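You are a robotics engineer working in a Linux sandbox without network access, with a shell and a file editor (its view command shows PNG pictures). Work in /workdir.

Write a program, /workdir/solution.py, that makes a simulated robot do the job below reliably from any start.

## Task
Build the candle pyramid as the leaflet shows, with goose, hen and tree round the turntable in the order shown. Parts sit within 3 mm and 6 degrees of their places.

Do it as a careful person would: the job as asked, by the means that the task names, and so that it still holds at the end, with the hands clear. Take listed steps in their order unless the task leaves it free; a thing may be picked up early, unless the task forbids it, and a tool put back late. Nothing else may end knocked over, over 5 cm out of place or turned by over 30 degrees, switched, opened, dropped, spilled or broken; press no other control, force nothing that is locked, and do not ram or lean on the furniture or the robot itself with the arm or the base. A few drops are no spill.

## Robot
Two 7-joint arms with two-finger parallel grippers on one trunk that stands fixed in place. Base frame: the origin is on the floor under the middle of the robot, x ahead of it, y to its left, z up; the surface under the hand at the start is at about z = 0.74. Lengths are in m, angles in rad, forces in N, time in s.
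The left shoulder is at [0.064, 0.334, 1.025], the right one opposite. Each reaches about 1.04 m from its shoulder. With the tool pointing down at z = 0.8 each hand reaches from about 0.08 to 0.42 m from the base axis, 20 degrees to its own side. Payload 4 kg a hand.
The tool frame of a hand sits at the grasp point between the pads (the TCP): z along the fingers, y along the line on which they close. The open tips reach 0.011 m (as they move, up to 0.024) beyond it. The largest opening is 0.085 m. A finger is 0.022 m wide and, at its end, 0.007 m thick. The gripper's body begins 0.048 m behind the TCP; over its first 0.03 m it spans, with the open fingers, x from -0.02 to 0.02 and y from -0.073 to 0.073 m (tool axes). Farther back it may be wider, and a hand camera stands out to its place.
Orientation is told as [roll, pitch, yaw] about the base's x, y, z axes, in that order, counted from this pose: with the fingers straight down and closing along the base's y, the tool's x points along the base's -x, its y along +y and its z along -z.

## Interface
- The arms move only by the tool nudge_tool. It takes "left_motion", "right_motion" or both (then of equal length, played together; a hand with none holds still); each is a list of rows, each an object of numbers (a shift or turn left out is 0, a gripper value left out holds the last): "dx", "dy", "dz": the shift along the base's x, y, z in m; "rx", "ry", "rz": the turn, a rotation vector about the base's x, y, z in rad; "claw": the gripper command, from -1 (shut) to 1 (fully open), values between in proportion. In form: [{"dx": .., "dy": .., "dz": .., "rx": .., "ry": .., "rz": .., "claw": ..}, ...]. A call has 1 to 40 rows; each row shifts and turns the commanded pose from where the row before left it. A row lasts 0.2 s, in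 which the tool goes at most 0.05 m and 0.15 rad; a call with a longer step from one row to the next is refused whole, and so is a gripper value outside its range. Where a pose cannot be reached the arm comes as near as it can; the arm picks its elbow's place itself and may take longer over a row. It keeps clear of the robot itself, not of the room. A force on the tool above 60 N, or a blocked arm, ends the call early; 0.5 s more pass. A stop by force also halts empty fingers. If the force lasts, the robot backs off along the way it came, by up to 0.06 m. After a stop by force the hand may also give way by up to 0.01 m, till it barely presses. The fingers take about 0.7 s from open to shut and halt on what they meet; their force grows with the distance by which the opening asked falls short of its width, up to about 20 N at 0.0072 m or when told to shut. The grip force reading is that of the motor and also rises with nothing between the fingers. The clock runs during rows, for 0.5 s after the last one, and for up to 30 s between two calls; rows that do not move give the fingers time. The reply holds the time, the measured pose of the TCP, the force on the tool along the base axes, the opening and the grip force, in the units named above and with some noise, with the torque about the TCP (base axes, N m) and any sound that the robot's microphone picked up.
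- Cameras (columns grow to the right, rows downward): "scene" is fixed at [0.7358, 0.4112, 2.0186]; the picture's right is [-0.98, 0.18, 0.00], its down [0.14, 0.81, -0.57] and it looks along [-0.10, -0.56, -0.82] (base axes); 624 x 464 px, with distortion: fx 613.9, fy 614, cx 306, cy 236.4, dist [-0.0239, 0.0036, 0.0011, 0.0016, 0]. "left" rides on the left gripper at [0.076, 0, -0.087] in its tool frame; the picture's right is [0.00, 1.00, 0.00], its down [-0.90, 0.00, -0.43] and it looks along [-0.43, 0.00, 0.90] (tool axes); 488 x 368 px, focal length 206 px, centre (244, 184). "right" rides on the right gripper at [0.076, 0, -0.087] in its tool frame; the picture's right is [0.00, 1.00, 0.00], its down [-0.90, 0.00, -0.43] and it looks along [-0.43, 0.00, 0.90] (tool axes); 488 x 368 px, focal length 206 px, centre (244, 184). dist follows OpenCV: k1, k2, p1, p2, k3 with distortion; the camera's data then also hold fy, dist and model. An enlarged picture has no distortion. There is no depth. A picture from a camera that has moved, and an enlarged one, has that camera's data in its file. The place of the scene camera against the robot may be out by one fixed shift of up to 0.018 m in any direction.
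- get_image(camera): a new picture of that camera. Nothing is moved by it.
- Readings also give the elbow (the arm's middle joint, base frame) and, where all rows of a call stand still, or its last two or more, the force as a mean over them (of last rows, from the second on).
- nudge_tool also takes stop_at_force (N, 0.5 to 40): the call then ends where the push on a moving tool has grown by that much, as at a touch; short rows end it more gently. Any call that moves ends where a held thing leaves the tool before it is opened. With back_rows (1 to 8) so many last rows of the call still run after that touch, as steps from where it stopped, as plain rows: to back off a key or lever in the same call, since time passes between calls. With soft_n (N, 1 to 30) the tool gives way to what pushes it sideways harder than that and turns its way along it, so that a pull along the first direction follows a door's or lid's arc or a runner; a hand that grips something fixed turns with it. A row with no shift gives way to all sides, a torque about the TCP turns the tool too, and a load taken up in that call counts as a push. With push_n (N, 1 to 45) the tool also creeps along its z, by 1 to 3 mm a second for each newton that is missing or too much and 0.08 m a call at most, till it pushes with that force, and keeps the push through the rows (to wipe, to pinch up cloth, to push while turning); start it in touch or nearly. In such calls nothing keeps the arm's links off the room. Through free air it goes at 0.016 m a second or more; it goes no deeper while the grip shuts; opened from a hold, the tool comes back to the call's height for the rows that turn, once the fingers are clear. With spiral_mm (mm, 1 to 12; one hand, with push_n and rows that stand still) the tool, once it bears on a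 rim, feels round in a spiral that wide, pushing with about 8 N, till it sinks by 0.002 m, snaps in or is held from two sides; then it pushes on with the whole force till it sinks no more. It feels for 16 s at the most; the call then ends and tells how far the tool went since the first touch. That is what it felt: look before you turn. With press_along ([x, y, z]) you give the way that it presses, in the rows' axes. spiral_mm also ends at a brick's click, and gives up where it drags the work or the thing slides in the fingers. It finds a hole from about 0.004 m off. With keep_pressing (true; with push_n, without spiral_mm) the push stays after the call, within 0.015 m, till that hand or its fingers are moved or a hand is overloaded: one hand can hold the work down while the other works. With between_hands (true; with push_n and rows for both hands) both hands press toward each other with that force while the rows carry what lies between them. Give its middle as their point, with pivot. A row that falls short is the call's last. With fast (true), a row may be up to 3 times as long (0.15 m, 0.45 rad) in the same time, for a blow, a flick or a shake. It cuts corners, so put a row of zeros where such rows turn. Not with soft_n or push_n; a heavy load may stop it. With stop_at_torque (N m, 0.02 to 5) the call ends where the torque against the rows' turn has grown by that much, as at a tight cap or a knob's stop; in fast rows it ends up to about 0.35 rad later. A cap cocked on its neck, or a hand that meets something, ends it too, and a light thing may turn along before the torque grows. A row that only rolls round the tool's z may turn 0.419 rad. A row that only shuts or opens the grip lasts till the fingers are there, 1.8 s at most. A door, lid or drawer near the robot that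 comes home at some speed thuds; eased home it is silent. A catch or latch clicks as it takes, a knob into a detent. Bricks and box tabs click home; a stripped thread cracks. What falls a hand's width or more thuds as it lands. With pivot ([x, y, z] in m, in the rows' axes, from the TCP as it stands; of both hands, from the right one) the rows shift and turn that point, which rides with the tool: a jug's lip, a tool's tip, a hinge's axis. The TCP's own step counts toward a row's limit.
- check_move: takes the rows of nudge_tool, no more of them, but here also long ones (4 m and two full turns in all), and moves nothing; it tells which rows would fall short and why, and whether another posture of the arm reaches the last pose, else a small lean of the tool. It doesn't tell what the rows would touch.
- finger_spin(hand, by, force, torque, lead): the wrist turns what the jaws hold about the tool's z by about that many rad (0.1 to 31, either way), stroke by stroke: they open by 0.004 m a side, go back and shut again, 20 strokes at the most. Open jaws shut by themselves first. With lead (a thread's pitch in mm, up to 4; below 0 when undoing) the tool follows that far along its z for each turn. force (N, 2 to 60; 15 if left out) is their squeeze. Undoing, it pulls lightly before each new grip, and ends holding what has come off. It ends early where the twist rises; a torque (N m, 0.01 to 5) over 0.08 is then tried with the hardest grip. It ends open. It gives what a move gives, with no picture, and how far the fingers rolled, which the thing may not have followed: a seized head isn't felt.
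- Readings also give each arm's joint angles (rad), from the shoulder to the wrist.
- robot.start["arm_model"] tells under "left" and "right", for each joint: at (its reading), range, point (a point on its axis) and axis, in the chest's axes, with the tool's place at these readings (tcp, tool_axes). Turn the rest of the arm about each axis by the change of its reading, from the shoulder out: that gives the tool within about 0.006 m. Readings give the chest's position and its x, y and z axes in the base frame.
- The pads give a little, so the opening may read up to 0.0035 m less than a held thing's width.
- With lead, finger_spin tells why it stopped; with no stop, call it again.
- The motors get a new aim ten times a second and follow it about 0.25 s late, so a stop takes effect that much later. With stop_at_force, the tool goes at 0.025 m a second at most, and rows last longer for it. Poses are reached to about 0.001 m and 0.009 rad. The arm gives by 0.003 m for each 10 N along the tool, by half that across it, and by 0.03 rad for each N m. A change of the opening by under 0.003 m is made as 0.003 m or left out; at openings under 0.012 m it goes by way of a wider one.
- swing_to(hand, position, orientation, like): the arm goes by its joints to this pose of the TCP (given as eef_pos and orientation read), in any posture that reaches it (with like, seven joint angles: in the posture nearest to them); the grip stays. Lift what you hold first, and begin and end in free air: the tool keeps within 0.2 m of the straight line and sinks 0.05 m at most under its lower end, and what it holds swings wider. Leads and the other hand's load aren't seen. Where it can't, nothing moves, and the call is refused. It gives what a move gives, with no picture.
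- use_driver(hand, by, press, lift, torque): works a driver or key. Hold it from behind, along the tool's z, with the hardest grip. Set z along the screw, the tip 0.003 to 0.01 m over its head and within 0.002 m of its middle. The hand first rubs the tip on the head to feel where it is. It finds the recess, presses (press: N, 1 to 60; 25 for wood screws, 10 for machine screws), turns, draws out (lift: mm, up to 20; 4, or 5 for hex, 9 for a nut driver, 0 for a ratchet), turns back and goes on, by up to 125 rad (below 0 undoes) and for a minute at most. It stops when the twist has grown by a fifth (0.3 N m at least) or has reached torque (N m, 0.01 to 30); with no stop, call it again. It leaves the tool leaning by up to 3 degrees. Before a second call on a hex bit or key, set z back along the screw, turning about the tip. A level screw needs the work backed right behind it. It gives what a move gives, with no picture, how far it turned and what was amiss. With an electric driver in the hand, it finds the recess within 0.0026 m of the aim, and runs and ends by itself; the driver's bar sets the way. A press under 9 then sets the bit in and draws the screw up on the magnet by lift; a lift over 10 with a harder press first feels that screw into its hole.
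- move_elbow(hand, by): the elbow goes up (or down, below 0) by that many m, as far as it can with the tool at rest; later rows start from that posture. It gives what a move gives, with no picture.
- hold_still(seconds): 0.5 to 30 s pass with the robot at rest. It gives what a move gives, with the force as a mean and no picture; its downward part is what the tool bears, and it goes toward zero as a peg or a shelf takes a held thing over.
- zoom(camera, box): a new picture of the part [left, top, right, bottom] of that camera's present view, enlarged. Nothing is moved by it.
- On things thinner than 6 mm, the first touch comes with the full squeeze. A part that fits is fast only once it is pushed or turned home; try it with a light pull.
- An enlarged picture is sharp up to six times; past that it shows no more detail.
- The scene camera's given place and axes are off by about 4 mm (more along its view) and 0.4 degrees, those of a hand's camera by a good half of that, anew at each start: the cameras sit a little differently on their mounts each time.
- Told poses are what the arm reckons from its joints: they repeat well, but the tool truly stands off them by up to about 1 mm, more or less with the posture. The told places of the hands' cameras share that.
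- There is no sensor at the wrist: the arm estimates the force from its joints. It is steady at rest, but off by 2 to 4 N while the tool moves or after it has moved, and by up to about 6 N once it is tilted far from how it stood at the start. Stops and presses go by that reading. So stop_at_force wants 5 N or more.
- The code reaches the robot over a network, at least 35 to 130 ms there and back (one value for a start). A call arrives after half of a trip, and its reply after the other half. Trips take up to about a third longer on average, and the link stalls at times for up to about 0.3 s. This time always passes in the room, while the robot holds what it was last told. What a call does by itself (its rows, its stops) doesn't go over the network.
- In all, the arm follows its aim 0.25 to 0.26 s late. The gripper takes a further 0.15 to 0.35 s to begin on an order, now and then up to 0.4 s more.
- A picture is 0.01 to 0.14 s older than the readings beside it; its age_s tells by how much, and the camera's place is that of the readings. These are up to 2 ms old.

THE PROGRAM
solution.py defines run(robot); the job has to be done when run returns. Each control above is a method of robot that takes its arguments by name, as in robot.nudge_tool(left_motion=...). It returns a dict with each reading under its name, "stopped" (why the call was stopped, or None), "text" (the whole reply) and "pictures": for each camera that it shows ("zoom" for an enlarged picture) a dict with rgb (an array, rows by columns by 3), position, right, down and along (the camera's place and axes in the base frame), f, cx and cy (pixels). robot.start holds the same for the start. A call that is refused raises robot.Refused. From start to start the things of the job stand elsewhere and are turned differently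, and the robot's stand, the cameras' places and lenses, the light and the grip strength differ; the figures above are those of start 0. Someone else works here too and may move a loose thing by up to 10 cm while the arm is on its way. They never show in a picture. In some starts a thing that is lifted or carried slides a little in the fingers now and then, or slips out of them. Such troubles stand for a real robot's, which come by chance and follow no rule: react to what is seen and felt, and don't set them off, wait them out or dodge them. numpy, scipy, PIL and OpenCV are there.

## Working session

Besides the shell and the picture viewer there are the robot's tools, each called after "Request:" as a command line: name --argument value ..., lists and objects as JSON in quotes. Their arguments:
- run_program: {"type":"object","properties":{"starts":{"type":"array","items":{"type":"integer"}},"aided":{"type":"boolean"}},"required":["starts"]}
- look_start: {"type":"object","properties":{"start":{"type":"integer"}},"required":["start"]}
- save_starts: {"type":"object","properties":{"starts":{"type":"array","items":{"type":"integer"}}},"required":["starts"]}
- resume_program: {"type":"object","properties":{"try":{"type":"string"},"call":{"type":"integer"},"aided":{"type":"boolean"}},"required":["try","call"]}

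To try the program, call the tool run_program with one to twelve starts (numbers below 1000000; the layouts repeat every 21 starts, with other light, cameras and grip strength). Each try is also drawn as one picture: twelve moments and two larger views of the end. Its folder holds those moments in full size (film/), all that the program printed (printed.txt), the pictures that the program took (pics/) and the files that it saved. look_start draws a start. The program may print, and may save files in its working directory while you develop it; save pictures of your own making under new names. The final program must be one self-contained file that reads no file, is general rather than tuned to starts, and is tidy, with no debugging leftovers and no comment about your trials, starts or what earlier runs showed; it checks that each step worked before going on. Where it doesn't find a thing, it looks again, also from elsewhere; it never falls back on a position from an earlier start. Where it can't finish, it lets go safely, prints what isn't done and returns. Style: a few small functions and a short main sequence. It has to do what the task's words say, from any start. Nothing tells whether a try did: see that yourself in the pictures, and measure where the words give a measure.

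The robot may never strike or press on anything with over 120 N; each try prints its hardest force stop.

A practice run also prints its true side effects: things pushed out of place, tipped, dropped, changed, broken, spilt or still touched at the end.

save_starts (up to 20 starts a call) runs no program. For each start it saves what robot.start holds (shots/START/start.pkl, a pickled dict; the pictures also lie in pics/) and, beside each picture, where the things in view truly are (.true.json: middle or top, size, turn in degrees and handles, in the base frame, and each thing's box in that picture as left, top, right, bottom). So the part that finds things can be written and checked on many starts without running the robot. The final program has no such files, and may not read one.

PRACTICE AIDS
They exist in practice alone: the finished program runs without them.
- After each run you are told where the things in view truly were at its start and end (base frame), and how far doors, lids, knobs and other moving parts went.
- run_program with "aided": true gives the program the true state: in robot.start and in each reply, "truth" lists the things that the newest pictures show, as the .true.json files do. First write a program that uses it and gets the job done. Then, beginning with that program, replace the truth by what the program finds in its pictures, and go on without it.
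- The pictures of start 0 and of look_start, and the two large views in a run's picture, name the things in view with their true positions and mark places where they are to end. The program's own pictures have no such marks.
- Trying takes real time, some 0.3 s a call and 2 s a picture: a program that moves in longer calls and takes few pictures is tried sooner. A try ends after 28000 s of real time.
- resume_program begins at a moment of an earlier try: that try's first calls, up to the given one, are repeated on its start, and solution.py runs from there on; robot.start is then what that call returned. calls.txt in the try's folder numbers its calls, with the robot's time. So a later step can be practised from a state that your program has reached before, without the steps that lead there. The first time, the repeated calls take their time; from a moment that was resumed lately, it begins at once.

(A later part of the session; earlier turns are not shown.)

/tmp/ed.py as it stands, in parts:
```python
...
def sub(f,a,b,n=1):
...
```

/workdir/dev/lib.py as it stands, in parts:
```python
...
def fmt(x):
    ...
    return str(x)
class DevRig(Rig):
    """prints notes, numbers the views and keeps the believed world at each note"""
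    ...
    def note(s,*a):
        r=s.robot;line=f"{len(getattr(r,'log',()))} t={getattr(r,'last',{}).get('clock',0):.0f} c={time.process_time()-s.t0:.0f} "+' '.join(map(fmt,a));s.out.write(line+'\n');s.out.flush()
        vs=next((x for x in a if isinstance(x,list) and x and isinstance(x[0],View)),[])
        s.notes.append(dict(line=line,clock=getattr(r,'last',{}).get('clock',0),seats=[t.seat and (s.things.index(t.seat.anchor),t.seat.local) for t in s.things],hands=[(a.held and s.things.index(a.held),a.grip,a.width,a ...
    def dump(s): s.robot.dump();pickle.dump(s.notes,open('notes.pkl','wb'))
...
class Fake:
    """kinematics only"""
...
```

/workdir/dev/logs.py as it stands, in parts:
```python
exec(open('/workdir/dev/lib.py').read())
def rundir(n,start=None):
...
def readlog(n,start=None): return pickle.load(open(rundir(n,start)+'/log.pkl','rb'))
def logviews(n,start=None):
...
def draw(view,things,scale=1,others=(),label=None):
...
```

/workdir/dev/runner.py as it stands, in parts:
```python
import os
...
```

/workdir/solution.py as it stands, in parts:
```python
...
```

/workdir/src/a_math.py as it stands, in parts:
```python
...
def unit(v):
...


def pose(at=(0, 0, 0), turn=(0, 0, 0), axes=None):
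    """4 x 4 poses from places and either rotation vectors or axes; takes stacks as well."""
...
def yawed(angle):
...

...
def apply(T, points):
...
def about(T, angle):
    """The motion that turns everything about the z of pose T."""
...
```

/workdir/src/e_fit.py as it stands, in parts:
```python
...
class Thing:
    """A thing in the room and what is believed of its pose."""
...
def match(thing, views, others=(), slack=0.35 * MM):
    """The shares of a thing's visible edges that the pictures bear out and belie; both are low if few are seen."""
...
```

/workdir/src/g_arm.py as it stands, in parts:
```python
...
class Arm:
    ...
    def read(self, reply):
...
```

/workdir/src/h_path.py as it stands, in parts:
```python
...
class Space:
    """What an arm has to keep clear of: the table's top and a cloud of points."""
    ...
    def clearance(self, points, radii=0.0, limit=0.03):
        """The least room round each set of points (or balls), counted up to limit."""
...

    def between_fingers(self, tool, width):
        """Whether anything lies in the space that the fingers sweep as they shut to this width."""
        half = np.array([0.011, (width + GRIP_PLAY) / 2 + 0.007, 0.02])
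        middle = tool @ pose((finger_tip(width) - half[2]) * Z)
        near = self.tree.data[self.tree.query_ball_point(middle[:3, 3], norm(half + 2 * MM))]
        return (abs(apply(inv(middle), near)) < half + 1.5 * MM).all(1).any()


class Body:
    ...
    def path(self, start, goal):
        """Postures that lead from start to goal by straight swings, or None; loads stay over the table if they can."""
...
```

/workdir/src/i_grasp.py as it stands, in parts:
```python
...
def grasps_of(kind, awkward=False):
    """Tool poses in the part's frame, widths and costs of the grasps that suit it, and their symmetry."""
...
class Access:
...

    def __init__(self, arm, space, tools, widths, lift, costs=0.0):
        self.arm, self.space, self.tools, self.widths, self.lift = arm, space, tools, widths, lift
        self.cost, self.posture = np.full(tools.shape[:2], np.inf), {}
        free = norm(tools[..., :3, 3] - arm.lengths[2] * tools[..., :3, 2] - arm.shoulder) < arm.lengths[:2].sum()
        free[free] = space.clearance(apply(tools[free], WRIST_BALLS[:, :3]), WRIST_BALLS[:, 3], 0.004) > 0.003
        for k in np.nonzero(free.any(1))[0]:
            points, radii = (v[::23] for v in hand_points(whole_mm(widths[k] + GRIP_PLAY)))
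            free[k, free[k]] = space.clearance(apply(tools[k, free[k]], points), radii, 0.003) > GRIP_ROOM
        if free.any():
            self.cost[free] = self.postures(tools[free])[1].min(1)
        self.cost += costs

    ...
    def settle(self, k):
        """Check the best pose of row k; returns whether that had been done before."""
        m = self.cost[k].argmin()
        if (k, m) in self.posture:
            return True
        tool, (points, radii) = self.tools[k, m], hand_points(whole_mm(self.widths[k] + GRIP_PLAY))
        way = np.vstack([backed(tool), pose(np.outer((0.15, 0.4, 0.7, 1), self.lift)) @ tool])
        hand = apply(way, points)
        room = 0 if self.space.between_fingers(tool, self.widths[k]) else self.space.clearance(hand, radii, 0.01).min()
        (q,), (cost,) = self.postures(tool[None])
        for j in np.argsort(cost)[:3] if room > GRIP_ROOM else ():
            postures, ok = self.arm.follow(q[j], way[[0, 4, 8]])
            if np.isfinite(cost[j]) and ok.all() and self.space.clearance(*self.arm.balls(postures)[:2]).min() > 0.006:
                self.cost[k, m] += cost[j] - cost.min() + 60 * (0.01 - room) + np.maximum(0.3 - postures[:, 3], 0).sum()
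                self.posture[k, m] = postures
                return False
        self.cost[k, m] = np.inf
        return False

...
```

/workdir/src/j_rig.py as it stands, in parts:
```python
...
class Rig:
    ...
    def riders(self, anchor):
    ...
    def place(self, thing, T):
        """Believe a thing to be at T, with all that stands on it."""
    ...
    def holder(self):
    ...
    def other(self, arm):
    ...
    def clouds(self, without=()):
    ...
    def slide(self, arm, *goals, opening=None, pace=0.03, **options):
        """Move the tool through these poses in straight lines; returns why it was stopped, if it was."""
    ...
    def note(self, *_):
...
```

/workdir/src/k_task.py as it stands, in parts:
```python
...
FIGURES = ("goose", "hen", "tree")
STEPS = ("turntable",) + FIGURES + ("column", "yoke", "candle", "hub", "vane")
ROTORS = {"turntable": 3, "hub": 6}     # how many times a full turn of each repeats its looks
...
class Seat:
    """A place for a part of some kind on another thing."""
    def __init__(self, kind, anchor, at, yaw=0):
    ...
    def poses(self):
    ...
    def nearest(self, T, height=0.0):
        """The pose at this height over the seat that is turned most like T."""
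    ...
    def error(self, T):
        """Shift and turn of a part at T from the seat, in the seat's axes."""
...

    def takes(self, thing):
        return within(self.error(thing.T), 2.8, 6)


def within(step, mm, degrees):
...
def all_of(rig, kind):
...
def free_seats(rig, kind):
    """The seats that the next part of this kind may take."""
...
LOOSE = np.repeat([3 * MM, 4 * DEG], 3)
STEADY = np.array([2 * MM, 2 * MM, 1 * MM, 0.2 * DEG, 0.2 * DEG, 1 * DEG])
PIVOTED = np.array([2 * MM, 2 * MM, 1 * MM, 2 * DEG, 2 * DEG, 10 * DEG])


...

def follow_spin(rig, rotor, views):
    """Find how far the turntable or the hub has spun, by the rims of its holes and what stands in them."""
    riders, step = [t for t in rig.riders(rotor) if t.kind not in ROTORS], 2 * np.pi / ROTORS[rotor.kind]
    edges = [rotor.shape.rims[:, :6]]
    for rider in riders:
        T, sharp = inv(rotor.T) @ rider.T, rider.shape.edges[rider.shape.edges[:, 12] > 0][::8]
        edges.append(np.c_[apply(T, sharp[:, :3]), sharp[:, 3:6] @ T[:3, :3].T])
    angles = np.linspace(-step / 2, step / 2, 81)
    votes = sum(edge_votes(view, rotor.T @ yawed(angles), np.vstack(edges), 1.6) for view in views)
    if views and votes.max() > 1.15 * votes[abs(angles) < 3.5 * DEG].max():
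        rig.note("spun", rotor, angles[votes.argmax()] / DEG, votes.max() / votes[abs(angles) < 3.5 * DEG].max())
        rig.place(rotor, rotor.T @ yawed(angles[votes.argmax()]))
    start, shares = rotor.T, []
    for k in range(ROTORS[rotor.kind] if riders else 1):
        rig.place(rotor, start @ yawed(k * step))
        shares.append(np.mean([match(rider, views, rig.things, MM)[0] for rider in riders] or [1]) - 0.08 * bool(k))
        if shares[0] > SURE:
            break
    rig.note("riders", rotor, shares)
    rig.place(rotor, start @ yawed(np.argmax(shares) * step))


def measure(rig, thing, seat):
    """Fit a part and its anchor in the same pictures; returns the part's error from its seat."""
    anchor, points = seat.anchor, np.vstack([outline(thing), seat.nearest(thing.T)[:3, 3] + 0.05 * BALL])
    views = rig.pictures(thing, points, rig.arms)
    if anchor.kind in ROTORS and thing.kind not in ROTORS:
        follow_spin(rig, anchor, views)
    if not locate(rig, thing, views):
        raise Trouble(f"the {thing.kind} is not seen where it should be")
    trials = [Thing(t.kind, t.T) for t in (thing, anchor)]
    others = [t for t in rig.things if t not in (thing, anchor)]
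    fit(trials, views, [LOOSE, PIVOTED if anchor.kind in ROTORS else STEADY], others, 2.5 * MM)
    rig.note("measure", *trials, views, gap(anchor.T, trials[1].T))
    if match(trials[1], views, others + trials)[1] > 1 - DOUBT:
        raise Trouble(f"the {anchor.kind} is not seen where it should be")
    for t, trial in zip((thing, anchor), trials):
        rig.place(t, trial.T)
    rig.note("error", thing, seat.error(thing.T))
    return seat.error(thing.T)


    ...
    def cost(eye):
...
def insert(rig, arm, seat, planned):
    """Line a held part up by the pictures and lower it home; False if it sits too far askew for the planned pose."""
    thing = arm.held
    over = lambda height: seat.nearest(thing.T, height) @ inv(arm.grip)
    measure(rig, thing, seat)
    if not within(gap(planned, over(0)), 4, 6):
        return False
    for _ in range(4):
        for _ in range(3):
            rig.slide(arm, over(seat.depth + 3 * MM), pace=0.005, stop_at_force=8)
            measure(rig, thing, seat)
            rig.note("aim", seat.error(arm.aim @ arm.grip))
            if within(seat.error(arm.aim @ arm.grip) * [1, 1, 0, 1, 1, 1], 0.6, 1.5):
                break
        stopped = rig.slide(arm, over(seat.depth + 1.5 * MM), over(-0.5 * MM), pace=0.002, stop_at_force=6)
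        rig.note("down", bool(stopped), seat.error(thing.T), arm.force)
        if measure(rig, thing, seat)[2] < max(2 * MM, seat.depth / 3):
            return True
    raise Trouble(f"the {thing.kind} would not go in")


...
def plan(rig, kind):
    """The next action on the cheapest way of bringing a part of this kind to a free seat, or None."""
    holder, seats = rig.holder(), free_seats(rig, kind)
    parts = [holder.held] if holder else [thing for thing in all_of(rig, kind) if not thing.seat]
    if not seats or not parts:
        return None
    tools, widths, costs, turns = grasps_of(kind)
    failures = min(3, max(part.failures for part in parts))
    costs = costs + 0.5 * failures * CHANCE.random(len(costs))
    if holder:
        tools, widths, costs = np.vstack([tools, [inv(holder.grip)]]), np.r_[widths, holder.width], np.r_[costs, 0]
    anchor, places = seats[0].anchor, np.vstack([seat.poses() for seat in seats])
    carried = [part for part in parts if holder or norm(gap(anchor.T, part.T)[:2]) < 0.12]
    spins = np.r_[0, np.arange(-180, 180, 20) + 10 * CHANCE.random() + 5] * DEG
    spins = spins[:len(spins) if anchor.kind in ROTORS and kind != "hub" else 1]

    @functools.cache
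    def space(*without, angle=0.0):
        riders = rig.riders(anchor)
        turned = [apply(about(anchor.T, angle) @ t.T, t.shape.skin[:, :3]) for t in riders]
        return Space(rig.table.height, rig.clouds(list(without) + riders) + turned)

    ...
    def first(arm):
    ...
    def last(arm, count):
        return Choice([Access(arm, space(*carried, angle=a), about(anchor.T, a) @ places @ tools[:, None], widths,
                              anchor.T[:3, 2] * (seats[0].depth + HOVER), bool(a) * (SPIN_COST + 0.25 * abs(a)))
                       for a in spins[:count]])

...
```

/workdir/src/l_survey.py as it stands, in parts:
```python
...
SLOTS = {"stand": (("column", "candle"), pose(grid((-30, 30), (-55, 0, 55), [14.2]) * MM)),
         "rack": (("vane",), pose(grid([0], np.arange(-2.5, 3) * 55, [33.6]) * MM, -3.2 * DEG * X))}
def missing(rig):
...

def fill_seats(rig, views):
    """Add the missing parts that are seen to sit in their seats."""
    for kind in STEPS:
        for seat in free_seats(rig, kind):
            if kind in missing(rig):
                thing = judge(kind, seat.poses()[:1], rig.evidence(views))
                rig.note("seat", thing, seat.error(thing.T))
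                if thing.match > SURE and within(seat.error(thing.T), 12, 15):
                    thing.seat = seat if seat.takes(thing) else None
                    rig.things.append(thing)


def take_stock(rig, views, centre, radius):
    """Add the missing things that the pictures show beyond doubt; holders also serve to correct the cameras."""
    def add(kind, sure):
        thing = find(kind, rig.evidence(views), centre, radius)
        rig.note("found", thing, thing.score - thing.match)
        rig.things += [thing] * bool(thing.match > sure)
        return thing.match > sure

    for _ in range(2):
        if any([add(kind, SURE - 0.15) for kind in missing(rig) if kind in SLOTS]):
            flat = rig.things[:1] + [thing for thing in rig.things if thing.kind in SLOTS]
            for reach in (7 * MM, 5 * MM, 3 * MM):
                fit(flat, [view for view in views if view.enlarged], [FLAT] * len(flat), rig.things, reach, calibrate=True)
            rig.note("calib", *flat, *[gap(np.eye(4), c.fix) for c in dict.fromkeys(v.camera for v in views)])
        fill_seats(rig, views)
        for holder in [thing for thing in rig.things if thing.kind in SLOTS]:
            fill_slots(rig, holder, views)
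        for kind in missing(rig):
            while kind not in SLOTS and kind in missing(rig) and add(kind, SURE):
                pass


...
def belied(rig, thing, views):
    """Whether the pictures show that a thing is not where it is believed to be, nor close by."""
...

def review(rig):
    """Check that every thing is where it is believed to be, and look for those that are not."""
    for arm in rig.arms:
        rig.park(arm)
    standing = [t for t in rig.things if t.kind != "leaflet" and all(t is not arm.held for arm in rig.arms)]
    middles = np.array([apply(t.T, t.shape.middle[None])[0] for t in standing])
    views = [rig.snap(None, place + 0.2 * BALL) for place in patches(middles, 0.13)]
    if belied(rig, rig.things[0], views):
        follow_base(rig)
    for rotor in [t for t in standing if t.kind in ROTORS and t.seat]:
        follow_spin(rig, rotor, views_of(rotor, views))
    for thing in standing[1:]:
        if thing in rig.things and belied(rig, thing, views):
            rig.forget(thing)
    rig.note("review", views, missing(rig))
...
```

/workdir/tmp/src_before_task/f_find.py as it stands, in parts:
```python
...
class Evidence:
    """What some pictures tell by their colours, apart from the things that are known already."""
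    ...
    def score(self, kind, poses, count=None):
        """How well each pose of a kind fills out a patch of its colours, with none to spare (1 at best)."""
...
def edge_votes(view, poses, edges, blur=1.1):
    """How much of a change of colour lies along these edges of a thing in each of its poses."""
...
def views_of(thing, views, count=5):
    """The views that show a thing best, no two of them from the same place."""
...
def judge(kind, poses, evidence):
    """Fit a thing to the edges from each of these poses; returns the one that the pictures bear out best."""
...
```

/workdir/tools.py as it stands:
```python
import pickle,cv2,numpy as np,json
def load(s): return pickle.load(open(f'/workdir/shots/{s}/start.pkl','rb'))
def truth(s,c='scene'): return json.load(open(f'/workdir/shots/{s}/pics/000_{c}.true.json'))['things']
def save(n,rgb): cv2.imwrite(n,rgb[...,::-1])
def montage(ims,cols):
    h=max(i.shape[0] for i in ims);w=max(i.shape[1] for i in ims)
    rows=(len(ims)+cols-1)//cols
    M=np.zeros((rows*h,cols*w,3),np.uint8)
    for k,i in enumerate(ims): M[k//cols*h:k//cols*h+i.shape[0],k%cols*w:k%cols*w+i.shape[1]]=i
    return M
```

```bash
cd /workdir; export OPENBLAS_NUM_THREADS=1; python3 dev/n.py 14 4 528 568 | grep -v "^... locate" | cut -c1-110; grep -n "riders\|spun\|spin " runs/014_start4/notes.txt | sed -n 5,16p | cut -c1-120
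```

```text
530 closed None 0.0156 0.0158 [0.2 0.4 1.3]
531 plan hub 0.1379 right [48] [0.0158] 0
536 measure hub(0.86) turntable(0.76) v227,228 [0.3 1.0 0.1 | -0.9 -0.4 -0.2]
537 plan hub 0.009319 right [48] [0.0158] 0
540 measure hub(0.91) turntable(0.78) v229,230 [0.0 0.1 0.2 | -0.2 -0.0 -2.0]
543 measure hub(0.88) turntable(0.72) v231,232 [-0.1 -0.1 0.0 | -0.2 -0.0 -1.6]
543 aim [-0.5 0.3 19.3 | -0.1 -0.1 -0.0]
544 down True [0.0 0.2 13.6 | -0.3 -0.3 0.0] [-0.4  0.9  2.4]
546 measure hub(0.89) turntable(0.72) v233,234 [0.0 0.1 0.0 | -0.3 -0.1 -0.8]
549 measure hub(0.88) turntable(0.75) v235,236 [0.2 -0.1 0.0 | -0.2 -0.0 -0.7]
549 aim [-0.3 0.2 19.2 | -0.1 -0.1 0.0]
550 down True [0.1 -0.6 14.2 | 0.2 0.0 0.0] [0.7 1.8 2.6]
552 measure hub(0.88) turntable(0.75) v237,238 [-0.0 0.2 0.0 | -0.3 -0.1 -0.4]
555 measure hub(0.88) turntable(0.74) v239,240 [0.0 0.2 -0.0 | -0.1 -0.1 -0.9]
555 aim [-0.4 -0.1 19.4 | 0.0 -0.2 -0.0]
556 down True [-0.9 0.4 13.5 | 0.3 0.4 0.0] [-1.2  1.2  2.4]
558 measure hub(0.90) turntable(0.73) v241,242 [0.0 -0.4 0.0 | -0.1 0.0 -0.4]
561 measure hub(0.90) turntable(0.77) v243,244 [-0.1 0.2 -0.0 | 0.0 -0.0 1.2]
561 aim [-0.7 -0.3 19.1 | 0.1 0.0 -0.0]
564 measure hub(0.88) turntable(0.76) v245,246 [0.0 -0.0 0.0 | -0.0 0.0 1.0]
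564 aim [0.3 -0.1 18.7 | -0.0 0.0 -0.0]
565 down True [0.5 0.0 13.5 | -0.1 -0.1 0.0] [-0.3 -0.1  0.8]
567 measure hub(0.90) turntable(0.74) v247,248 [-0.1 0.2 -0.0 | -0.2 0.0 0.2]
568 trouble the hub would not go in
101:132 t=186 c=175 riders turntable(0.73) [1]
110:155 t=226 c=184 riders turntable(0.73) [0.7491]
111:155 t=226 c=184 spin turntable(0.73) v82,83 [0.0 0.0 0.0 | 0.0 0.0 -53.1]
116:170 t=256 c=188 riders turntable(0.73) [0.5862 0.6132 0.3804]
129:209 t=323 c=198 riders turntable(0.73) [0.4303 0.4698 0.739]
138:240 t=384 c=213 riders turntable(0.73) [0.8323]
139:240 t=384 c=213 spin turntable(0.73) v100,101 [0.0 0.0 0.0 | 0.0 -0.0 -25.2]
144:264 t=430 c=217 riders turntable(0.73) [0.8411]
148:267 t=432 c=217 riders turntable(0.73) [0.8541]
153:270 t=433 c=218 riders turntable(0.73) [0.8537]
159:273 t=436 c=219 riders turntable(0.73) [0.854]
163:278 t=440 c=219 riders turntable(0.73) [0.8664]
```

```bash
cd /workdir; export OPENBLAS_NUM_THREADS=1; cat > dev/v.py <<'E'
"""overlay of believed things on the views of a note: python3 dev/v.py run start call[,call] kinds [word]"""
exec(open('/workdir/dev/logs.py').read())
run,start=sys.argv[1:3];V,arms,st=logviews(run,start);N=pickle.load(open(rundir(run,start)+'/notes.pkl','rb'));ims=[]
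for call in sys.argv[3].split(','):
    n=[n for n in N if n['line'].split()[0]==call and n['views'] and (len(sys.argv)<6 or sys.argv[5] in n['line'])][-1];print(n['line'])
    last=[m for m in N if m['line'].split()[0]==call][-1]
    W=[Thing(k,T) for k,T in last['things']]
    for i in n['views'][:int(os.environ.get('N',3)) if (os:=__import__('os')) else 3]:
        v=V[i];v.camera.fix=last['fix'][v.camera.name]
        im=draw(v,[t for t in W if t.kind in sys.argv[4].split(',')],488/v.size[0],W,f'{call} {v.camera.name}')
        ims.append(cv2.resize(im,(488,368)))
while len(ims)%3: ims.append(ims[0]*0)
cv2.imwrite('/workdir/tmp/v.png',np.vstack([np.hstack(ims[i:i+3]) for i in range(0,len(ims),3)])[...,::-1])
E
grep -n "measure hub" runs/014_start4/notes.txt | cut -c1-20 | tr '\n' ' '
```

```text
337:536 t=766 c=282  341:540 t=768 c=283  344:543 t=770 c=283  349:546 t=773 c=284  352:549 t=774 c=284  357:552 t=777 c=284  360:555 t=778 c=285  365:558 t=780 c=285  368:561 t=782 c=285  372:564 t=783 c=285  377:567 t=785 c=286  
```

```bash
cd /workdir; export OPENBLAS_NUM_THREADS=1; N=2 python3 dev/v.py 14 4 536,543,546 hub,turntable; python3 - <<'E'
exec(open('/workdir/dev/logs.py').read())
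st,log=readlog(14,4);N=pickle.load(open(rundir(14,4)+'/notes.pkl','rb'))
for call in (522,536,543,546,567):
    n=[n for n in N if int(n['line'].split()[0])<=call][-1];W=dict(n['things']);B=W['base'];T=W['turntable']
    print(call,fmt(gap(B@pose(31*MM*Z),T)),'tip',(apply(T,164*MM*Z[None])[0]-B[:3,3])[:2]*1000, 'yoke',(W['yoke'][:2,3]-B[:2,3])*1000,'hub',(W['hub'][:3,3]-B[:3,3])*1000,[ (t['name'][-5:],t['centre']) for t in log[call-1][2].get('truth',[]) if t['name'] in('pyramid turntable','vane hub','pyramid base')])
E
```

```text
536 t=766 c=282 measure hub(0.86) turntable(0.76) v227,228 [0.3 1.0 0.1 | -0.9 -0.4 -0.2]
543 t=770 c=283 measure hub(0.88) turntable(0.72) v231,232 [-0.1 -0.1 0.0 | -0.2 -0.0 -1.6]
546 t=773 c=284 measure hub(0.89) turntable(0.72) v233,234 [0.0 0.1 0.0 | -0.3 -0.1 -0.8]
522 [0.2 -0.6 0.7 | 0.2 -0.1 -167.3] tip [-0.035  -0.2079] yoke [-0.1802 -0.4142] hub [-105.8924 -537.458    -1.2544] [(' base', [0.713, 0.113, 0.764]), ('table', [0.713, 0.113, 0.853]), ('e hub', [0.607, -0.424, 0.767])]
536 [0.5 0.4 0.8 | 0.6 -1.5 -167.5] tip [-0.8472  3.5198] yoke [-0.1802 -0.4142] hub [  0.3007  -0.2485 218.7378] [(' base', [0.713, 0.113, 0.764]), ('table', [0.713, 0.113, 0.853]), ('e hub', [0.714, 0.113, 0.987])]
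543 [0.4 0.4 1.0 | 0.6 -2.2 -171.2] tip [-0.8489  4.7163] yoke [-0.1802 -0.4142] hub [ -1.1161   3.6989 199.718 ] [(' base', [0.713, 0.113, 0.764]), ('table', [0.713, 0.113, 0.853]), ('e hub', [0.712, 0.118, 0.968])]
546 [0.5 0.5 1.1 | 0.7 -2.7 -172.0] tip [-0.9853  5.7257] yoke [-0.1802 -0.4142] hub [ -0.9038   4.7426 193.9968] [(' base', [0.713, 0.113, 0.764]), ('table', [0.713, 0.113, 0.853]), ('e hub', [0.712, 0.119, 0.962])]
567 [0.5 0.7 1.1 | 0.9 -4.0 -171.9] tip [-1.501   8.5603] yoke [-0.1802 -0.4142] hub [ -1.7198   8.1115 193.7977] [(' base', [0.713, 0.113, 0.764]), ('table', [0.713, 0.113, 0.853]), ('e hub', [0.711, 0.123, 0.962])]
```

View /workdir/tmp/v.png

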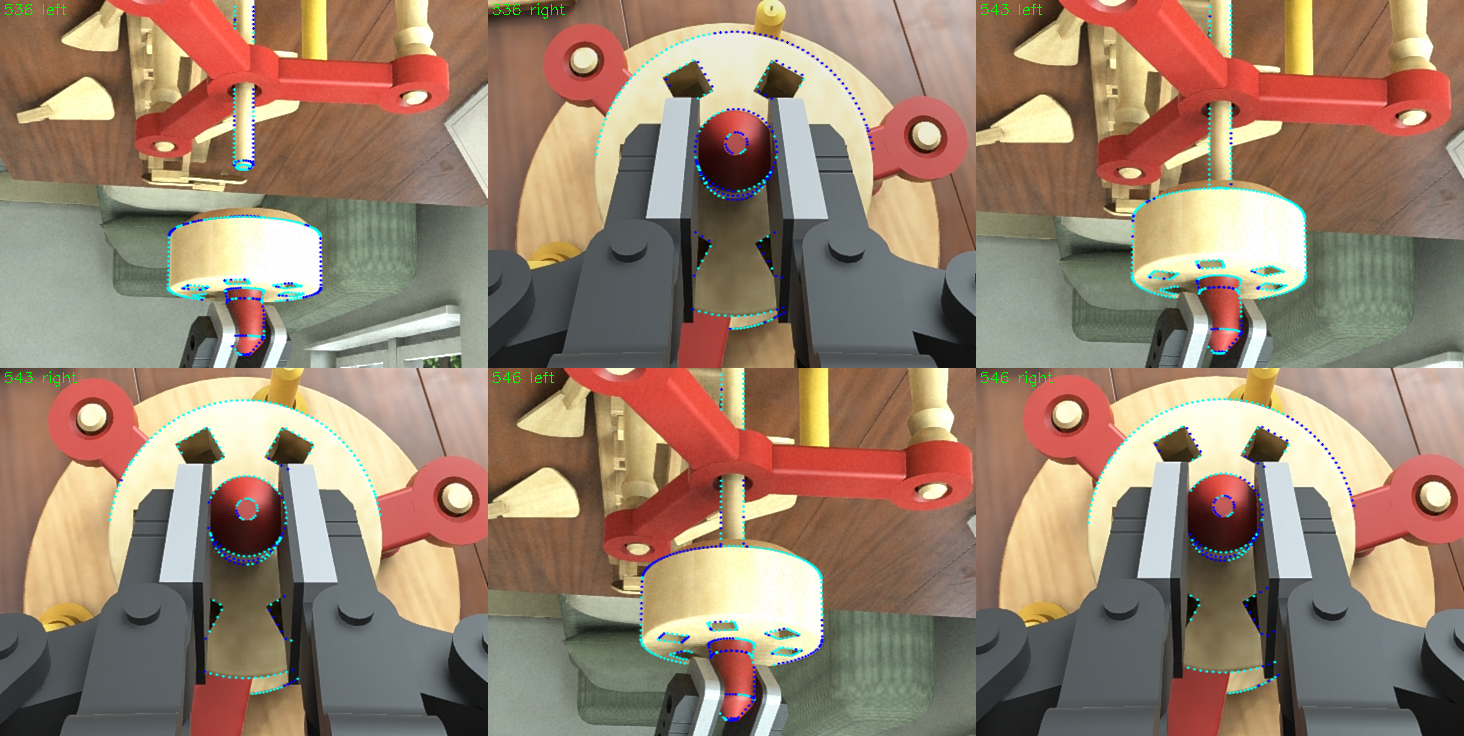

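```bash
cd /workdir; export OPENBLAS_NUM_THREADS=1; python3 - <<'E'
import sys; sys.path.insert(0,'dev')
from ed import sub
k='src/k_task.py';g='src/i_grasp.py';l='src/l_survey.py'
# anchor turns with the spin; a held part needs less room
sub(k,"""        riders = rig.riders(anchor)
        turned = [apply(about(anchor.T, angle) @ t.T, t.shape.skin[:, :3]) for t in riders]
        return Space(rig.table.height, rig.clouds(list(without) + riders) + turned)""","""        turning = [anchor] + rig.riders(anchor)
        turned = [apply(about(anchor.T, angle) @ t.T, t.shape.skin[:, :3]) for t in turning]
        return Space(rig.table.height, rig.clouds(list(without) + turning) + turned)""")
sub(k,"""    if holder:
        tools, widths, costs = np.vstack([tools, [inv(holder.grip)]]), np.r_[widths, holder.width], np.r_[costs, 0]
""","""    rooms = np.full(len(tools), GRIP_ROOM)
    if holder:
        tools, widths = np.vstack([tools, [inv(holder.grip)]]), np.r_[widths, holder.width]
        costs, rooms = np.r_[costs, 0], np.r_[rooms, GRIP_ROOM / 2]
""")
sub(k,"bool(a) * (SPIN_COST + 0.25 * abs(a)))","bool(a) * (SPIN_COST + 0.25 * abs(a)), rooms)")
sub(g,"""    def __init__(self, arm, space, tools, widths, lift, costs=0.0):
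        self.arm, self.space, self.tools, self.widths, self.lift = arm, space, tools, widths, lift
        self.cost, self.posture = np.full(tools.shape[:2], np.inf), {}
""","""    def __init__(self, arm, space, tools, widths, lift, costs=0.0, rooms=GRIP_ROOM):
        self.arm, self.space, self.tools, self.widths, self.lift = arm, space, tools, widths, lift
        self.cost, self.posture, self.rooms = np.full(tools.shape[:2], np.inf), {}, np.broadcast_to(rooms, len(tools))
""")
sub(g,"radii, 0.003) > GRIP_ROOM","radii, 0.003) > self.rooms[k]")
sub(g,"""        hand = apply(way, points)
        room = 0 if self.space.between_fingers(tool, self.widths[k]) else self.space.clearance(hand, radii, 0.01).min()
""","""        caught = self.space.between_fingers(tool, self.widths[k], 0.7 * self.rooms[k])
        room = 0 if caught else self.space.clearance(apply(way, points), radii, 0.01).min()
""")
sub(g,"if room > GRIP_ROOM else ()","if room > self.rooms[k] else ()")
sub('src/h_path.py',"def between_fingers(self, tool, width):","def between_fingers(self, tool, width, margin):")
sub('src/h_path.py',"< half + 1.5 * MM)","< half + margin)")
s=open(k).read()
a=s.index("def follow_spin(");b=s.index("def measure(")
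s=s[:a]+'''def follow_spin(rig, rotor, views):
    """Take the turntable or the hub to be upright, and find how far it has spun by its holes and what stands in them."""
    if rotor.seat.anchor.seat:
        follow_spin(rig, rotor.seat.anchor, [])
    rig.place(rotor, rotor.seat.nearest(rotor.T))
    edges, angles = [rotor.shape.rims[:, :6]], np.linspace(-np.pi, np.pi, 81) / ROTORS[rotor.kind]
    for rider in [t for t in rig.riders(rotor) if t.kind not in ROTORS]:
        T, sharp = inv(rotor.T) @ rider.T, rider.shape.edges[rider.shape.edges[:, 12] > 0][::8]
        edges.append(np.c_[apply(T, sharp[:, :3]), sharp[:, 3:6] @ T[:3, :3].T])
    votes = sum(edge_votes(view, rotor.T @ yawed(angles), np.vstack(edges), 1.6) for view in views)
    if views and votes.max() > 1.15 * votes[abs(angles) < 3.5 * DEG].max():
        rig.note("spun", rotor, angles[votes.argmax()] / DEG, votes.max() / votes[abs(angles) < 3.5 * DEG].max())
        rig.place(rotor, rotor.T @ yawed(angles[votes.argmax()]))


'''+s[b:]
open(k,'w').write(s)
sub(k,"""    if anchor.kind in ROTORS and thing.kind not in ROTORS:
        follow_spin(rig, anchor, views)
""","""    if anchor.kind in ROTORS:
        follow_spin(rig, anchor, [] if thing.kind in ROTORS else views)
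""")
sub(k,"""    fit(trials, views, [LOOSE, PIVOTED if anchor.kind in ROTORS else STEADY], others, 2.5 * MM)
""","""    fit(trials, views, [LOOSE, PLAY["shaft" if thing.kind == "hub" else anchor.kind]], others, 2.5 * MM)
""")
sub(k,"""STEADY = np.array([2 * MM, 2 * MM, 1 * MM, 0.2 * DEG, 0.2 * DEG, 1 * DEG])
PIVOTED = np.array([2 * MM, 2 * MM, 1 * MM, 2 * DEG, 2 * DEG, 10 * DEG])
""","""# How far what takes a part may be from where it is believed to be: three shifts (mm) and three turns (degrees).
PLAY = {name: np.array(spread) * np.repeat([MM, DEG], 3) for name, spread in (
    ("base", (2, 2, 1, 0.2, 0.2, 1)), ("turntable", (1.5, 1.5, 1, 0.4, 0.4, 10)),
    ("shaft", (0.4, 0.4, 0.5, 0.1, 0.1, 0.1)), ("hub", (2, 2, 1, 1.5, 1.5, 10)))}
""")
sub(k,"""    over = lambda height: seat.nearest(thing.T, height) @ inv(arm.grip)
""","""    over = lambda height: seat.nearest(thing.T, height) @ inv(arm.grip)
    unseen = unit((rig.other(arm).T @ HAND_CAMERA - thing.T)[:3, 3] * [1, 1, 0])
""")
sub(k,"""    for _ in range(4):
        for _ in range(3):""","""    for aside in pose(np.outer((0, 0, 1.5, -1.5), unseen * MM)):
        for _ in range(3):""")
sub(k,"""        stopped = rig.slide(arm, over(seat.depth + 1.5 * MM), over(-0.5 * MM), pace=0.002, stop_at_force=6)
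""","""        way = [aside @ over(seat.depth + 1.5 * MM), aside @ over(seat.depth - 3 * MM), over(-0.5 * MM)]
        stopped = rig.slide(arm, *way, pace=0.002, stop_at_force=6)
""")
sub(k,"""    def takes(self, thing):
        return within(self.error(thing.T), 2.8, 6)
""","""    def takes(self, thing, doubt=1.0):
        return within(self.error(thing.T), 2.8 * doubt, 6 * doubt)
""")
s=open(l).read()
a=s.index("def fill_seats(");b=s.index("def take_stock(")
s=s[:a]+'''def fill_seats(rig, views):
    """Add the missing parts that are seen to sit in their seats."""
    for kind in STEPS:
        while rig.part and kind in missing(rig) and (seats := free_seats(rig, kind)):
            evidence = rig.evidence(views)
            seen = [(judge(kind, seat.poses()[:1], evidence), seat) for seat in seats]
            thing, seat = max(seen, key=lambda pair: pair[0].score * within(pair[1].error(pair[0].T), 12, 20))
            rig.note("seat", thing, thing.score, seat.error(thing.T))
            if thing.match < SURE or thing.score < thing.match or not within(seat.error(thing.T), 12, 20):
                break
            thing.seat = seat if seat.takes(thing, 1.4) else None
            rig.things.append(thing)


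'''+s[b:]
open(l,'w').write(s)
E
grep -n "measure vane" runs/014_start3/notes.txt | cut -c1-110; python3 dev/n.py 14 3 580
```

```text
310:501 t=762 c=278 measure vane(0.82) hub(0.87) v227,228,229 [-0.3 -0.1 -0.4 | -0.1 -0.1 -0.0]
314:505 t=765 c=278 measure vane(0.87) hub(0.88) v230,231,232 [0.1 -0.0 -0.0 | 0.1 0.0 0.0]
320:509 t=769 c=278 measure vane(0.87) hub(0.87) v233,234,235 [-0.7 0.1 -0.0 | -0.0 1.5 1.5]
324:515 t=773 c=279 measure vane(0.91) hub(0.86) v236,237,238 [-0.1 0.4 0.2 | -0.1 3.1 -0.4]
332:529 t=801 c=283 measure vane(0.83) hub(0.87) v241,242,243 [-0.2 -0.5 0.2 | 0.1 0.2 0.0]
336:533 t=804 c=283 measure vane(0.85) hub(0.86) v244,245,246 [-0.3 0.0 -0.0 | -0.0 0.1 -0.0]
342:537 t=808 c=284 measure vane(0.83) hub(0.85) v247,248,249 [0.1 -0.5 -0.1 | -1.0 -0.0 0.4]
346:543 t=812 c=284 measure vane(0.82) hub(0.86) v250,251,252 [0.0 0.3 0.1 | -1.0 -0.1 -0.4]
356:564 t=866 c=303 measure vane(0.79) hub(0.84) v255,256,257 [-0.0 0.9 0.1 | 0.0 -0.1 -0.1]
360:568 t=868 c=303 measure vane(0.76) hub(0.79) v258,259,260 [-0.0 -0.1 -0.0 | -0.0 0.1 -0.1]
365:572 t=870 c=304 measure vane(0.82) hub(0.80) v261,262,263 [-0.2 0.1 -0.0 | 0.0 -0.0 0.1]
371:574 t=874 c=304 measure vane(0.88) hub(0.80) v264 [0.5 0.2 0.1 | 0.8 0.2 -0.7]
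375:580 t=878 c=305 measure vane(0.90) hub(0.78) v265,266,267 [-0.5 -0.1 -0.0 | -0.0 0.1 -0.1]
580 locate vane(0.91) v265,266,267 0 [1.3 0.5 -0.3 | 3.0 2.3 -1.2]
580 measure vane(0.90) hub(0.78) v265,266,267 [-0.5 -0.1 -0.0 | -0.0 0.1 -0.1]
580 plan vane 5.737 right [57 184] [0.0105 0.0025] 0
583 locate vane(0.87) v268 0 [-0.3 0.5 0.2 | 0.7 0.1 -0.1]
586 closed None 0.0113 0.0105 [ 0.4 -0.7 -0.5]
587 plan vane 4.601 right [198 184] [0.0105 0.0025] 0
592 refused swing_to was refused: it found no way there; nothing moved
```

```bash
cd /workdir; export OPENBLAS_NUM_THREADS=1; python3 - <<'E'
import sys; sys.path.insert(0,'dev')
from ed import sub
k='src/k_task.py';l='src/l_survey.py'
sub(k,'''    """Take the turntable or the hub to be upright, and find how far it has spun by its holes and what stands in them."""
    if rotor.seat.anchor.seat:
        follow_spin(rig, rotor.seat.anchor, [])
    rig.place(rotor, rotor.seat.nearest(rotor.T))
''','''    """Find how far the turntable or the hub has spun, by the rims of its holes and what stands in them."""
''')
sub(k,"""    if anchor.kind in ROTORS:
        follow_spin(rig, anchor, [] if thing.kind in ROTORS else views)
""","""    if anchor.kind == "turntable":
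        rig.place(anchor, anchor.seat.nearest(anchor.T))
    if anchor.kind in ROTORS and thing.kind not in ROTORS:
        follow_spin(rig, anchor, views)
""")
sub(k,'("hub", (2, 2, 1, 1.5, 1.5, 10))','("hub", (2, 2, 1, 2, 2, 10))')
s=open(l).read()
a=s.index("def fill_seats(");b=s.index("def take_stock(")
s=s[:a]+'''def likeness(rig, thing, views):
    """How far the pictures bear a thing out: by its edges and, as figures are much alike in those, by its colours."""
    colours = Evidence(views, [], rig.table).score(thing.kind, thing.T[None])[0] if thing.kind in FIGURES else 0
    return match(thing, views, rig.things, 0.7 * MM)[0] + min(colours, 0.1)


def fill_seats(rig, views):
    """Add the missing parts that are seen to sit in their seats."""
    for kind in STEPS:
        while rig.part and kind in missing(rig) and (seats := free_seats(rig, kind)):
            seen = [(judge(kind, seat.poses()[:1], rig.evidence(views)), seat) for seat in seats]
            worth = [likeness(rig, t, views_of(t, views)) * within(seat.error(t.T), 12, 20) for t, seat in seen]
            thing, seat = seen[np.argmax(worth)]
            rig.note("seat", thing, worth, seat.error(thing.T))
            if max(worth) < SURE + 0.05:
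                break
            thing.seat = seat if seat.takes(thing, 1.4) else None
            rig.things.append(thing)


'''+s[b:]
s=s.replace('''def review(rig):''','''def follow_rotor(rig, rotor, views):
    """Find the turntable or the hub again after it may have spun by any angle."""
    follow_spin(rig, rotor, views)
    poses, worth = rotor.T @ yawed(np.arange(ROTORS[rotor.kind]) * 2 * np.pi / ROTORS[rotor.kind]), []
    for T in poses:
        rig.place(rotor, T)
        worth.append(sum(likeness(rig, rider, views) for rider in rig.riders(rotor) if rider.kind not in ROTORS))
    rig.note("riders", rotor, worth)
    rig.place(rotor, poses[np.argmax(worth - 0.15 * (np.arange(len(poses)) > 0))])


def review(rig):''')
s=s.replace("        follow_spin(rig, rotor, views_of(rotor, views))","        follow_rotor(rig, rotor, views_of(rotor, views))")
open(l,'w').write(s)
E
cat >> dev/logs.py <<'E'
def rig_at(n,start,call,V=None):
    """a DevRig with the beliefs of the last note up to this call"""
    st,log=readlog(n,start);N=pickle.load(open(rundir(n,start)+'/notes.pkl','rb'))
    note=[m for m in N if int(m['line'].split()[0])<=call][-1];rig=DevRig(Fake(st));rig.out=sys.stdout
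    restore(rig,note)
    r=[r for _,_,r,_,_ in log[:call] if 'left_eef_pos' in r][-1]
    for a in rig.arms: a.read(r);rig.robot.arms[a.side].read(r)
    for v in V or (): v.camera={c.name:c for c in [a.camera for a in rig.arms]+[rig.scene]}[v.camera.name]
    return rig
E
python3 - <<'E'
s=open('/workdir/dev/lib.py').read()
s=s.replace("fix={c.name:c.fix","table=(s.table.height,s.table.sides),fix={c.name:c.fix")
s+='''
def restore(rig,note):
    rig.things=[Thing(k,T) for k,T in note['things']]
    for t,s in zip(rig.things,note['seats']):
        if s: t.seat=Seat(t.kind,rig.things[s[0]],np.zeros(3));t.seat.local=s[1];rig.part=t
    for a,(h,grip,width,aim) in zip(rig.arms,note['hands']):
        a.held,a.grip,a.width,a.aim=(rig.things[h] if h else None),grip,width,aim
    for c in [a.camera for a in rig.arms]+[rig.scene]: c.fix=note['fix'][c.name]
    rig.table.height,rig.table.sides=note.get('table',(rig.things[0].T[2,3],rig.table.sides))
'''
open('/workdir/dev/lib.py','w').write(s)
E
python3 - <<'E'
exec(open('/workdir/dev/logs.py').read())
V,_,_=logviews(14,4);rig=rig_at(14,4,522,V);views=V[249:256]
tt=all_of(rig,'turntable')[0];hub=all_of(rig,'hub')[0];rig.things.remove(hub)
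vs=views_of(tt,views);print(len(vs),[v.f for v in vs])
for k in range(3):
    rig.place(tt,tt.T@yawed(120*DEG))
    print([(r.kind,round(match(r,vs,rig.things,.7*MM)[0],2),round(float(Evidence(vs,[],rig.table).score(r.kind,r.T[None])[0]),2)) for r in rig.riders(tt)])
follow_rotor(rig,tt,vs)
print([(t.kind,belied(rig,t,views),np.round(match(t,views_of(t,views),rig.things,1.5*MM),2)) for t in rig.things if t.kind!='leaflet'])
views=V[249:259]
for r in rig.riders(tt): rig.things.remove(r)
fill_seats(rig,views)
E
```

```text
1 [1416.8]
[('tree', np.float64(0.29), -0.33), ('hen', np.float64(0.29), -0.04), ('goose', np.float64(0.41), -0.55)]
[('tree', np.float64(0.29), -0.28), ('hen', np.float64(0.63), -0.31), ('goose', np.float64(0.23), -0.5)]
[('tree', np.float64(0.7), -0.32), ('hen', np.float64(0.75), 0.31), ('goose', np.float64(0.49), -0.1)]
0 t=0 c=1 riders turntable(0.00) [1.623 0.06753 0.06056]
[('base', False, array([0.9 , 0.05])), ('stand', False, array([0.94, 0.04])), ('rack', False, array([0.89, 0.07])), ('candle', False, array([0.84, 0.05])), ('candle', False, array([0.84, 0.03])), ('candle', False, array([0.86, 0.03])), ('column', False, array([0.86, 0.1 ])), ('column', False, array([0.85, 0.1 ])), ('vane', False, array([0.92, 0.03])), ('vane', False, array([0., 0.])), ('yoke', False, array([0.96, 0.01])), ('turntable', False, array([0.93, 0.04])), ('tree', False, array([0.74, 0.02])), ('hen', False, array([0.8 , 0.12])), ('goose', False, array([0.74, 0.12])), ('block', False, array([0.89, 0.08])), ('tripod', False, array([0.9 , 0.08])), ('vane', False, array([0.82, 0.13])), ('vane', False, array([0., 0.])), ('vane', False, array([0.94, 0.02])), ('vane', False, array([0.8 , 0.11])), ('column', False, array([0.82, 0.13]))]
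0 t=0 c=3 seat goose(0.66) [-0 0.02232 0.7468] [0.2 -2.4 -0.8 | -4.4 -1.4 -0.5]
0 t=0 c=3 seat hen(0.69) [0.7544] [2.8 1.2 -1.7 | 3.2 -4.5 3.1]
0 t=0 c=3 seat tree(0.86) [0.8918] [-0.3 0.1 -1.4 | -0.7 0.1 0.0]
0 t=0 c=4 seat hub(0.30) [0] [-2.5 28.6 -15.8 | 71.6 11.5 0.0]
```

```bash
cd /workdir; export OPENBLAS_NUM_THREADS=1; python3 - <<'E'
import sys; sys.path.insert(0,'dev')
from ed import sub
k='src/k_task.py';l='src/l_survey.py'
sub(l,"""            thing.seat = seat if seat.takes(thing, 1.4) else None
""","""            if likeness(rig, Thing(kind, seat.nearest(thing.T)), views_of(thing, views)) > max(worth) - 0.1:
                thing.T = seat.nearest(thing.T)
            thing.seat = seat if seat.takes(thing, 1.4) else None
""")
sub(l,"""            for reach in (7 * MM, 5 * MM, 3 * MM):
                fit(flat, [view for view in views if view.enlarged], [FLAT] * len(flat), rig.things, reach, calibrate=True)
""","""            best = [view for thing in flat for view in views_of(thing, [v for v in views if v.enlarged], 12)]
            for reach in (7 * MM, 4 * MM):
                fit(flat, list(dict.fromkeys(best)), [FLAT] * len(flat), rig.things, reach, calibrate=True)
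""")
sub('dev/runner.py','5,40','6,65')
E
cp dev/runner.py solution.py
python3 - <<'E'
exec(open('/workdir/dev/logs.py').read())
V,_,_=logviews(14,4);rig=rig_at(14,4,132,V)
rig.table.sides=pickle.load(open('tmp/sides4.pkl','rb'));t=time.time()
a=plan(rig,'hen');print(a.func.__name__,time.time()-t)
V,_,_=logviews(14,2);rig=rig_at(14,2,132,V)
rig.table.sides=pickle.load(open('tmp/sides2.pkl','rb'));t=time.time()
a=plan(rig,'goose');print(a.func.__name__,time.time()-t)
for s,c in((2,89),(4,73)):
  V,_,_=logviews(14,s);rig=rig_at(14,s,c,V);ref=[x.fix for x in [a.camera for a in rig.arms]+[rig.scene]];views=[v for v in V if v.call<=c][4:]
  r0=rig_at(14,s,22 if s==2 else 21,V);flat=rig.things[:1]+[t for t in rig.things if t.kind in SLOTS];t=time.time();T0=[x.T for x in flat]
  best = [view for thing in flat for view in views_of(thing, [v for v in views if v.enlarged], 12)]
  for reach in (7 * MM, 4 * MM): fit(flat, list(dict.fromkeys(best)), [FLAT] * len(flat), rig.things[:4], reach, calibrate=True)
  print(len(set(best)),len(views),time.time()-t,[fmt(gap(a,c.fix)) for a,c in zip(ref,[a.camera for a in r0.arms]+[r0.scene])],[fmt(gap(a,x.T)) for a,x in zip(T0,flat)])
E
```

```text
0 t=0 c=3 plan hen 100.4 any None [0.022] 0
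pick 3.0110504627227783Traceback (most recent call last):
  File "<stdin>", line 6, in <module>
FileNotFoundError: [Errno 2] No such file or directory: 'tmp/sides2.pkl'
```

```bash
cd /workdir; export OPENBLAS_NUM_THREADS=1; python3 - <<'E'
exec(open('/workdir/dev/logs.py').read())
V,_,_=logviews(14,4);rig=rig_at(14,4,132,V)
_cc=cheapest_chain
def cheapest_chain(first,last,costs,ex,passes):
    t=time.time();r=_cc(first,last,costs,ex,passes);print(passes,np.isfinite(first.cost.min(1)).sum(),np.isfinite(last.cost.min(1)).sum(),r,round(time.time()-t,1));return r
a=plan(rig,'hen');print(a.func.__name__, a.args[3], fmt(gap(np.eye(4),inv(a.args[2].T)@a.args[4])), a.args[2].T[:3,3], fmt(gap(np.eye(4),a.args[2].T)))
tools,w,c,turns=grasps_of('hen');print(len(tools),np.unique(w.round(4),return_counts=True))
for s,c in((2,89),(4,73)):
  V,_,_=logviews(14,s);rig=rig_at(14,s,c,V);ref=[x.fix for x in [a.camera for a in rig.arms]+[rig.scene]];views=[v for v in V if v.call<=c][4:]
  r0=rig_at(14,s,22 if s==2 else 21,V);flat=rig.things[:1]+[t for t in rig.things if t.kind in SLOTS];t=time.time();T0=[x.T for x in flat]
  r0.scene.fix=ref[2]@pose([.002,.001,0])
  best = [view for thing in flat for view in views_of(thing, [v for v in views if v.enlarged], 12)]
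  for reach in (7 * MM, 4 * MM): fit(flat, list(dict.fromkeys(best)), [FLAT] * len(flat), rig.things[:4], reach, calibrate=True)
  print(len(set(best)),len(views),time.time()-t,[fmt(gap(a,c.fix)) for a,c in zip(ref,[a.camera for a in r0.arms]+[r0.scene])],[fmt(gap(a,x.T)) for a,x in zip(T0,flat)])
V,_,_=logviews(14,2);rig=rig_at(14,2,132,V)
a=plan(rig,'goose');print(a.func.__name__)
E
```

```text
0 0 12 (inf, None) 0.0
0 26 0 (inf, None) 0.0
1 0 0 (inf, None) 0.0
1 26 12 (inf, None) 0.0
0 0 48 (inf, None) 0.0
0 24 44 (inf, None) 0.8
1 0 44 (inf, None) 0.0
1 24 48 (inf, None) 0.0
0 t=0 c=3 plan hen 100.4 any None [0.022] 0
pick 0.016800000000000002 [-10.5 0.0 37.5 | -0.0 150.0 -0.0] [ 0.8548 -0.3365  0.7392] [854.8 -336.5 739.2 | -1.2 0.2 56.3]
153 (array([0.0168, 0.0169, 0.017 , 0.022 ]), array([82, 34,  9, 28]))Traceback (most recent call last):
  File "<stdin>", line 10, in <module>
  File "<string>", line 30, in rig_at
  File "<string>", line 83, in restore
IndexError: list index out of range
```

```bash
cd /workdir; export OPENBLAS_NUM_THREADS=1; python3 dev/n.py 14 4 132 212 | grep -v "measure\|locate" | cut -c1-100; sed -i 's/(rig.things\[0\].T\[2,3\],rig.table.sides)/(rig.things[0].T[2,3] if rig.things else TABLE,rig.table.sides)/' dev/lib.py;  python3 - <<'E'
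exec(open('/workdir/dev/logs.py').read())
for s,c in((2,89),(4,73)):
  V,_,_=logviews(14,s);rig=rig_at(14,s,c,V);ref=[x.fix for x in [a.camera for a in rig.arms]+[rig.scene]];views=[v for v in V if v.call<=c][4:]
  r0=rig_at(14,s,22 if s==2 else 21,V);flat=rig.things[:1]+[t for t in rig.things if t.kind in SLOTS];t=time.time();T0=[x.T for x in flat]
  r0.scene.fix=ref[2]@pose([.002,.001,0])
  best = [view for thing in flat for view in views_of(thing, [v for v in views if v.enlarged], 12)]
  for reach in (7 * MM, 4 * MM): fit(flat, list(dict.fromkeys(best)), [FLAT] * len(flat), rig.things[:4], reach, calibrate=True)
  print(len(set(best)),len(views),round(time.time()-t),[fmt(gap(a,c.fix)) for a,c in zip(ref,[a.camera for a in r0.arms]+[r0.scene])],[fmt(gap(a,x.T)) for a,x in zip(T0,flat)])
V,_,_=logviews(14,2);rig=rig_at(14,2,132,V)
a=plan(rig,'goose');print(a.func.__name__)
E
```

```text
132 plan hen 100.4 any None [0.022] 0
138 closed None 0.0163 0.0168 [-1.1  0.3  0.3]
144 plan hen 4.58 right [75] [0.0168] -53.1
149 closed None 0.0079 0.008 [0.2 1.2 0.5]
155 spin turntable(0.73) v82,83 [0.0 0.0 0.0 | 0.0 0.0 -53.1]
155 plan hen 3.432 right [75] [0.0168] 0
163 closed None 0.0156 0.01683 [-0.9  0.2  1.5]
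164 plan hen 0.4759 right [153] [0.0168] 0
171 plan hen 10.23 right [153 19 45] [0.0168 0.022  0.0168] 0
181 closed None 0.0221 0.022 [-3.4  1.1 -0.3]
184 plan hen 4.703 left [153 44] [0.022  0.0168] 0
186 refused swing_to was refused: it found no way there; nothing moved
196 closed None 0.0163 0.0168 [-0.7  0.   0. ]
199 plan hen 0.5678 right [153] [0.0168] 0
203 refused swing_to was refused: it found no way there; nothing moved
210 plan hen 11.02 right [153 16 75] [0.0168 0.022  0.0168] 0
20 56 8 ['[-0.1 0.2 0.0 | 0.0 0.0 -0.0]', '[0.2 -0.2 0.1 | -0.0 0.0 -0.0]', '[0.9 1.5 -0.2 | 0.1 -0.1 0.1]'] ['[0.1 0.2 -0.1 | -0.0 -0.1 -0.0]', '[0.1 0.4 -0.0 | 0.0 -0.0 0.0]', '[0.1 0.1 0.0 | -0.0 0.0 -0.0]']
18 47 6 ['[-0.0 -0.4 -0.2 | -0.1 0.0 0.0]', '[0.2 -0.1 0.0 | -0.0 -0.0 0.0]', '[-0.0 -0.2 -0.5 | -0.0 -0.0 0.0]'] ['[-0.0 0.1 0.1 | 0.0 0.0 -0.0]', '[0.0 0.2 0.1 | 0.1 0.0 0.0]', '[-0.0 0.0 0.0 | -0.0 -0.0 -0.0]']
0 t=0 c=1 plan goose 0.6035 right [130] [0.0168] 0
put
```

```bash
cd /workdir; cp dev/runner.py solution.py
(sleep 400; top -b -n 1 | head -15 > tmp/top.txt) >/dev/null 2>&1 &
```

```text
(no output)
```

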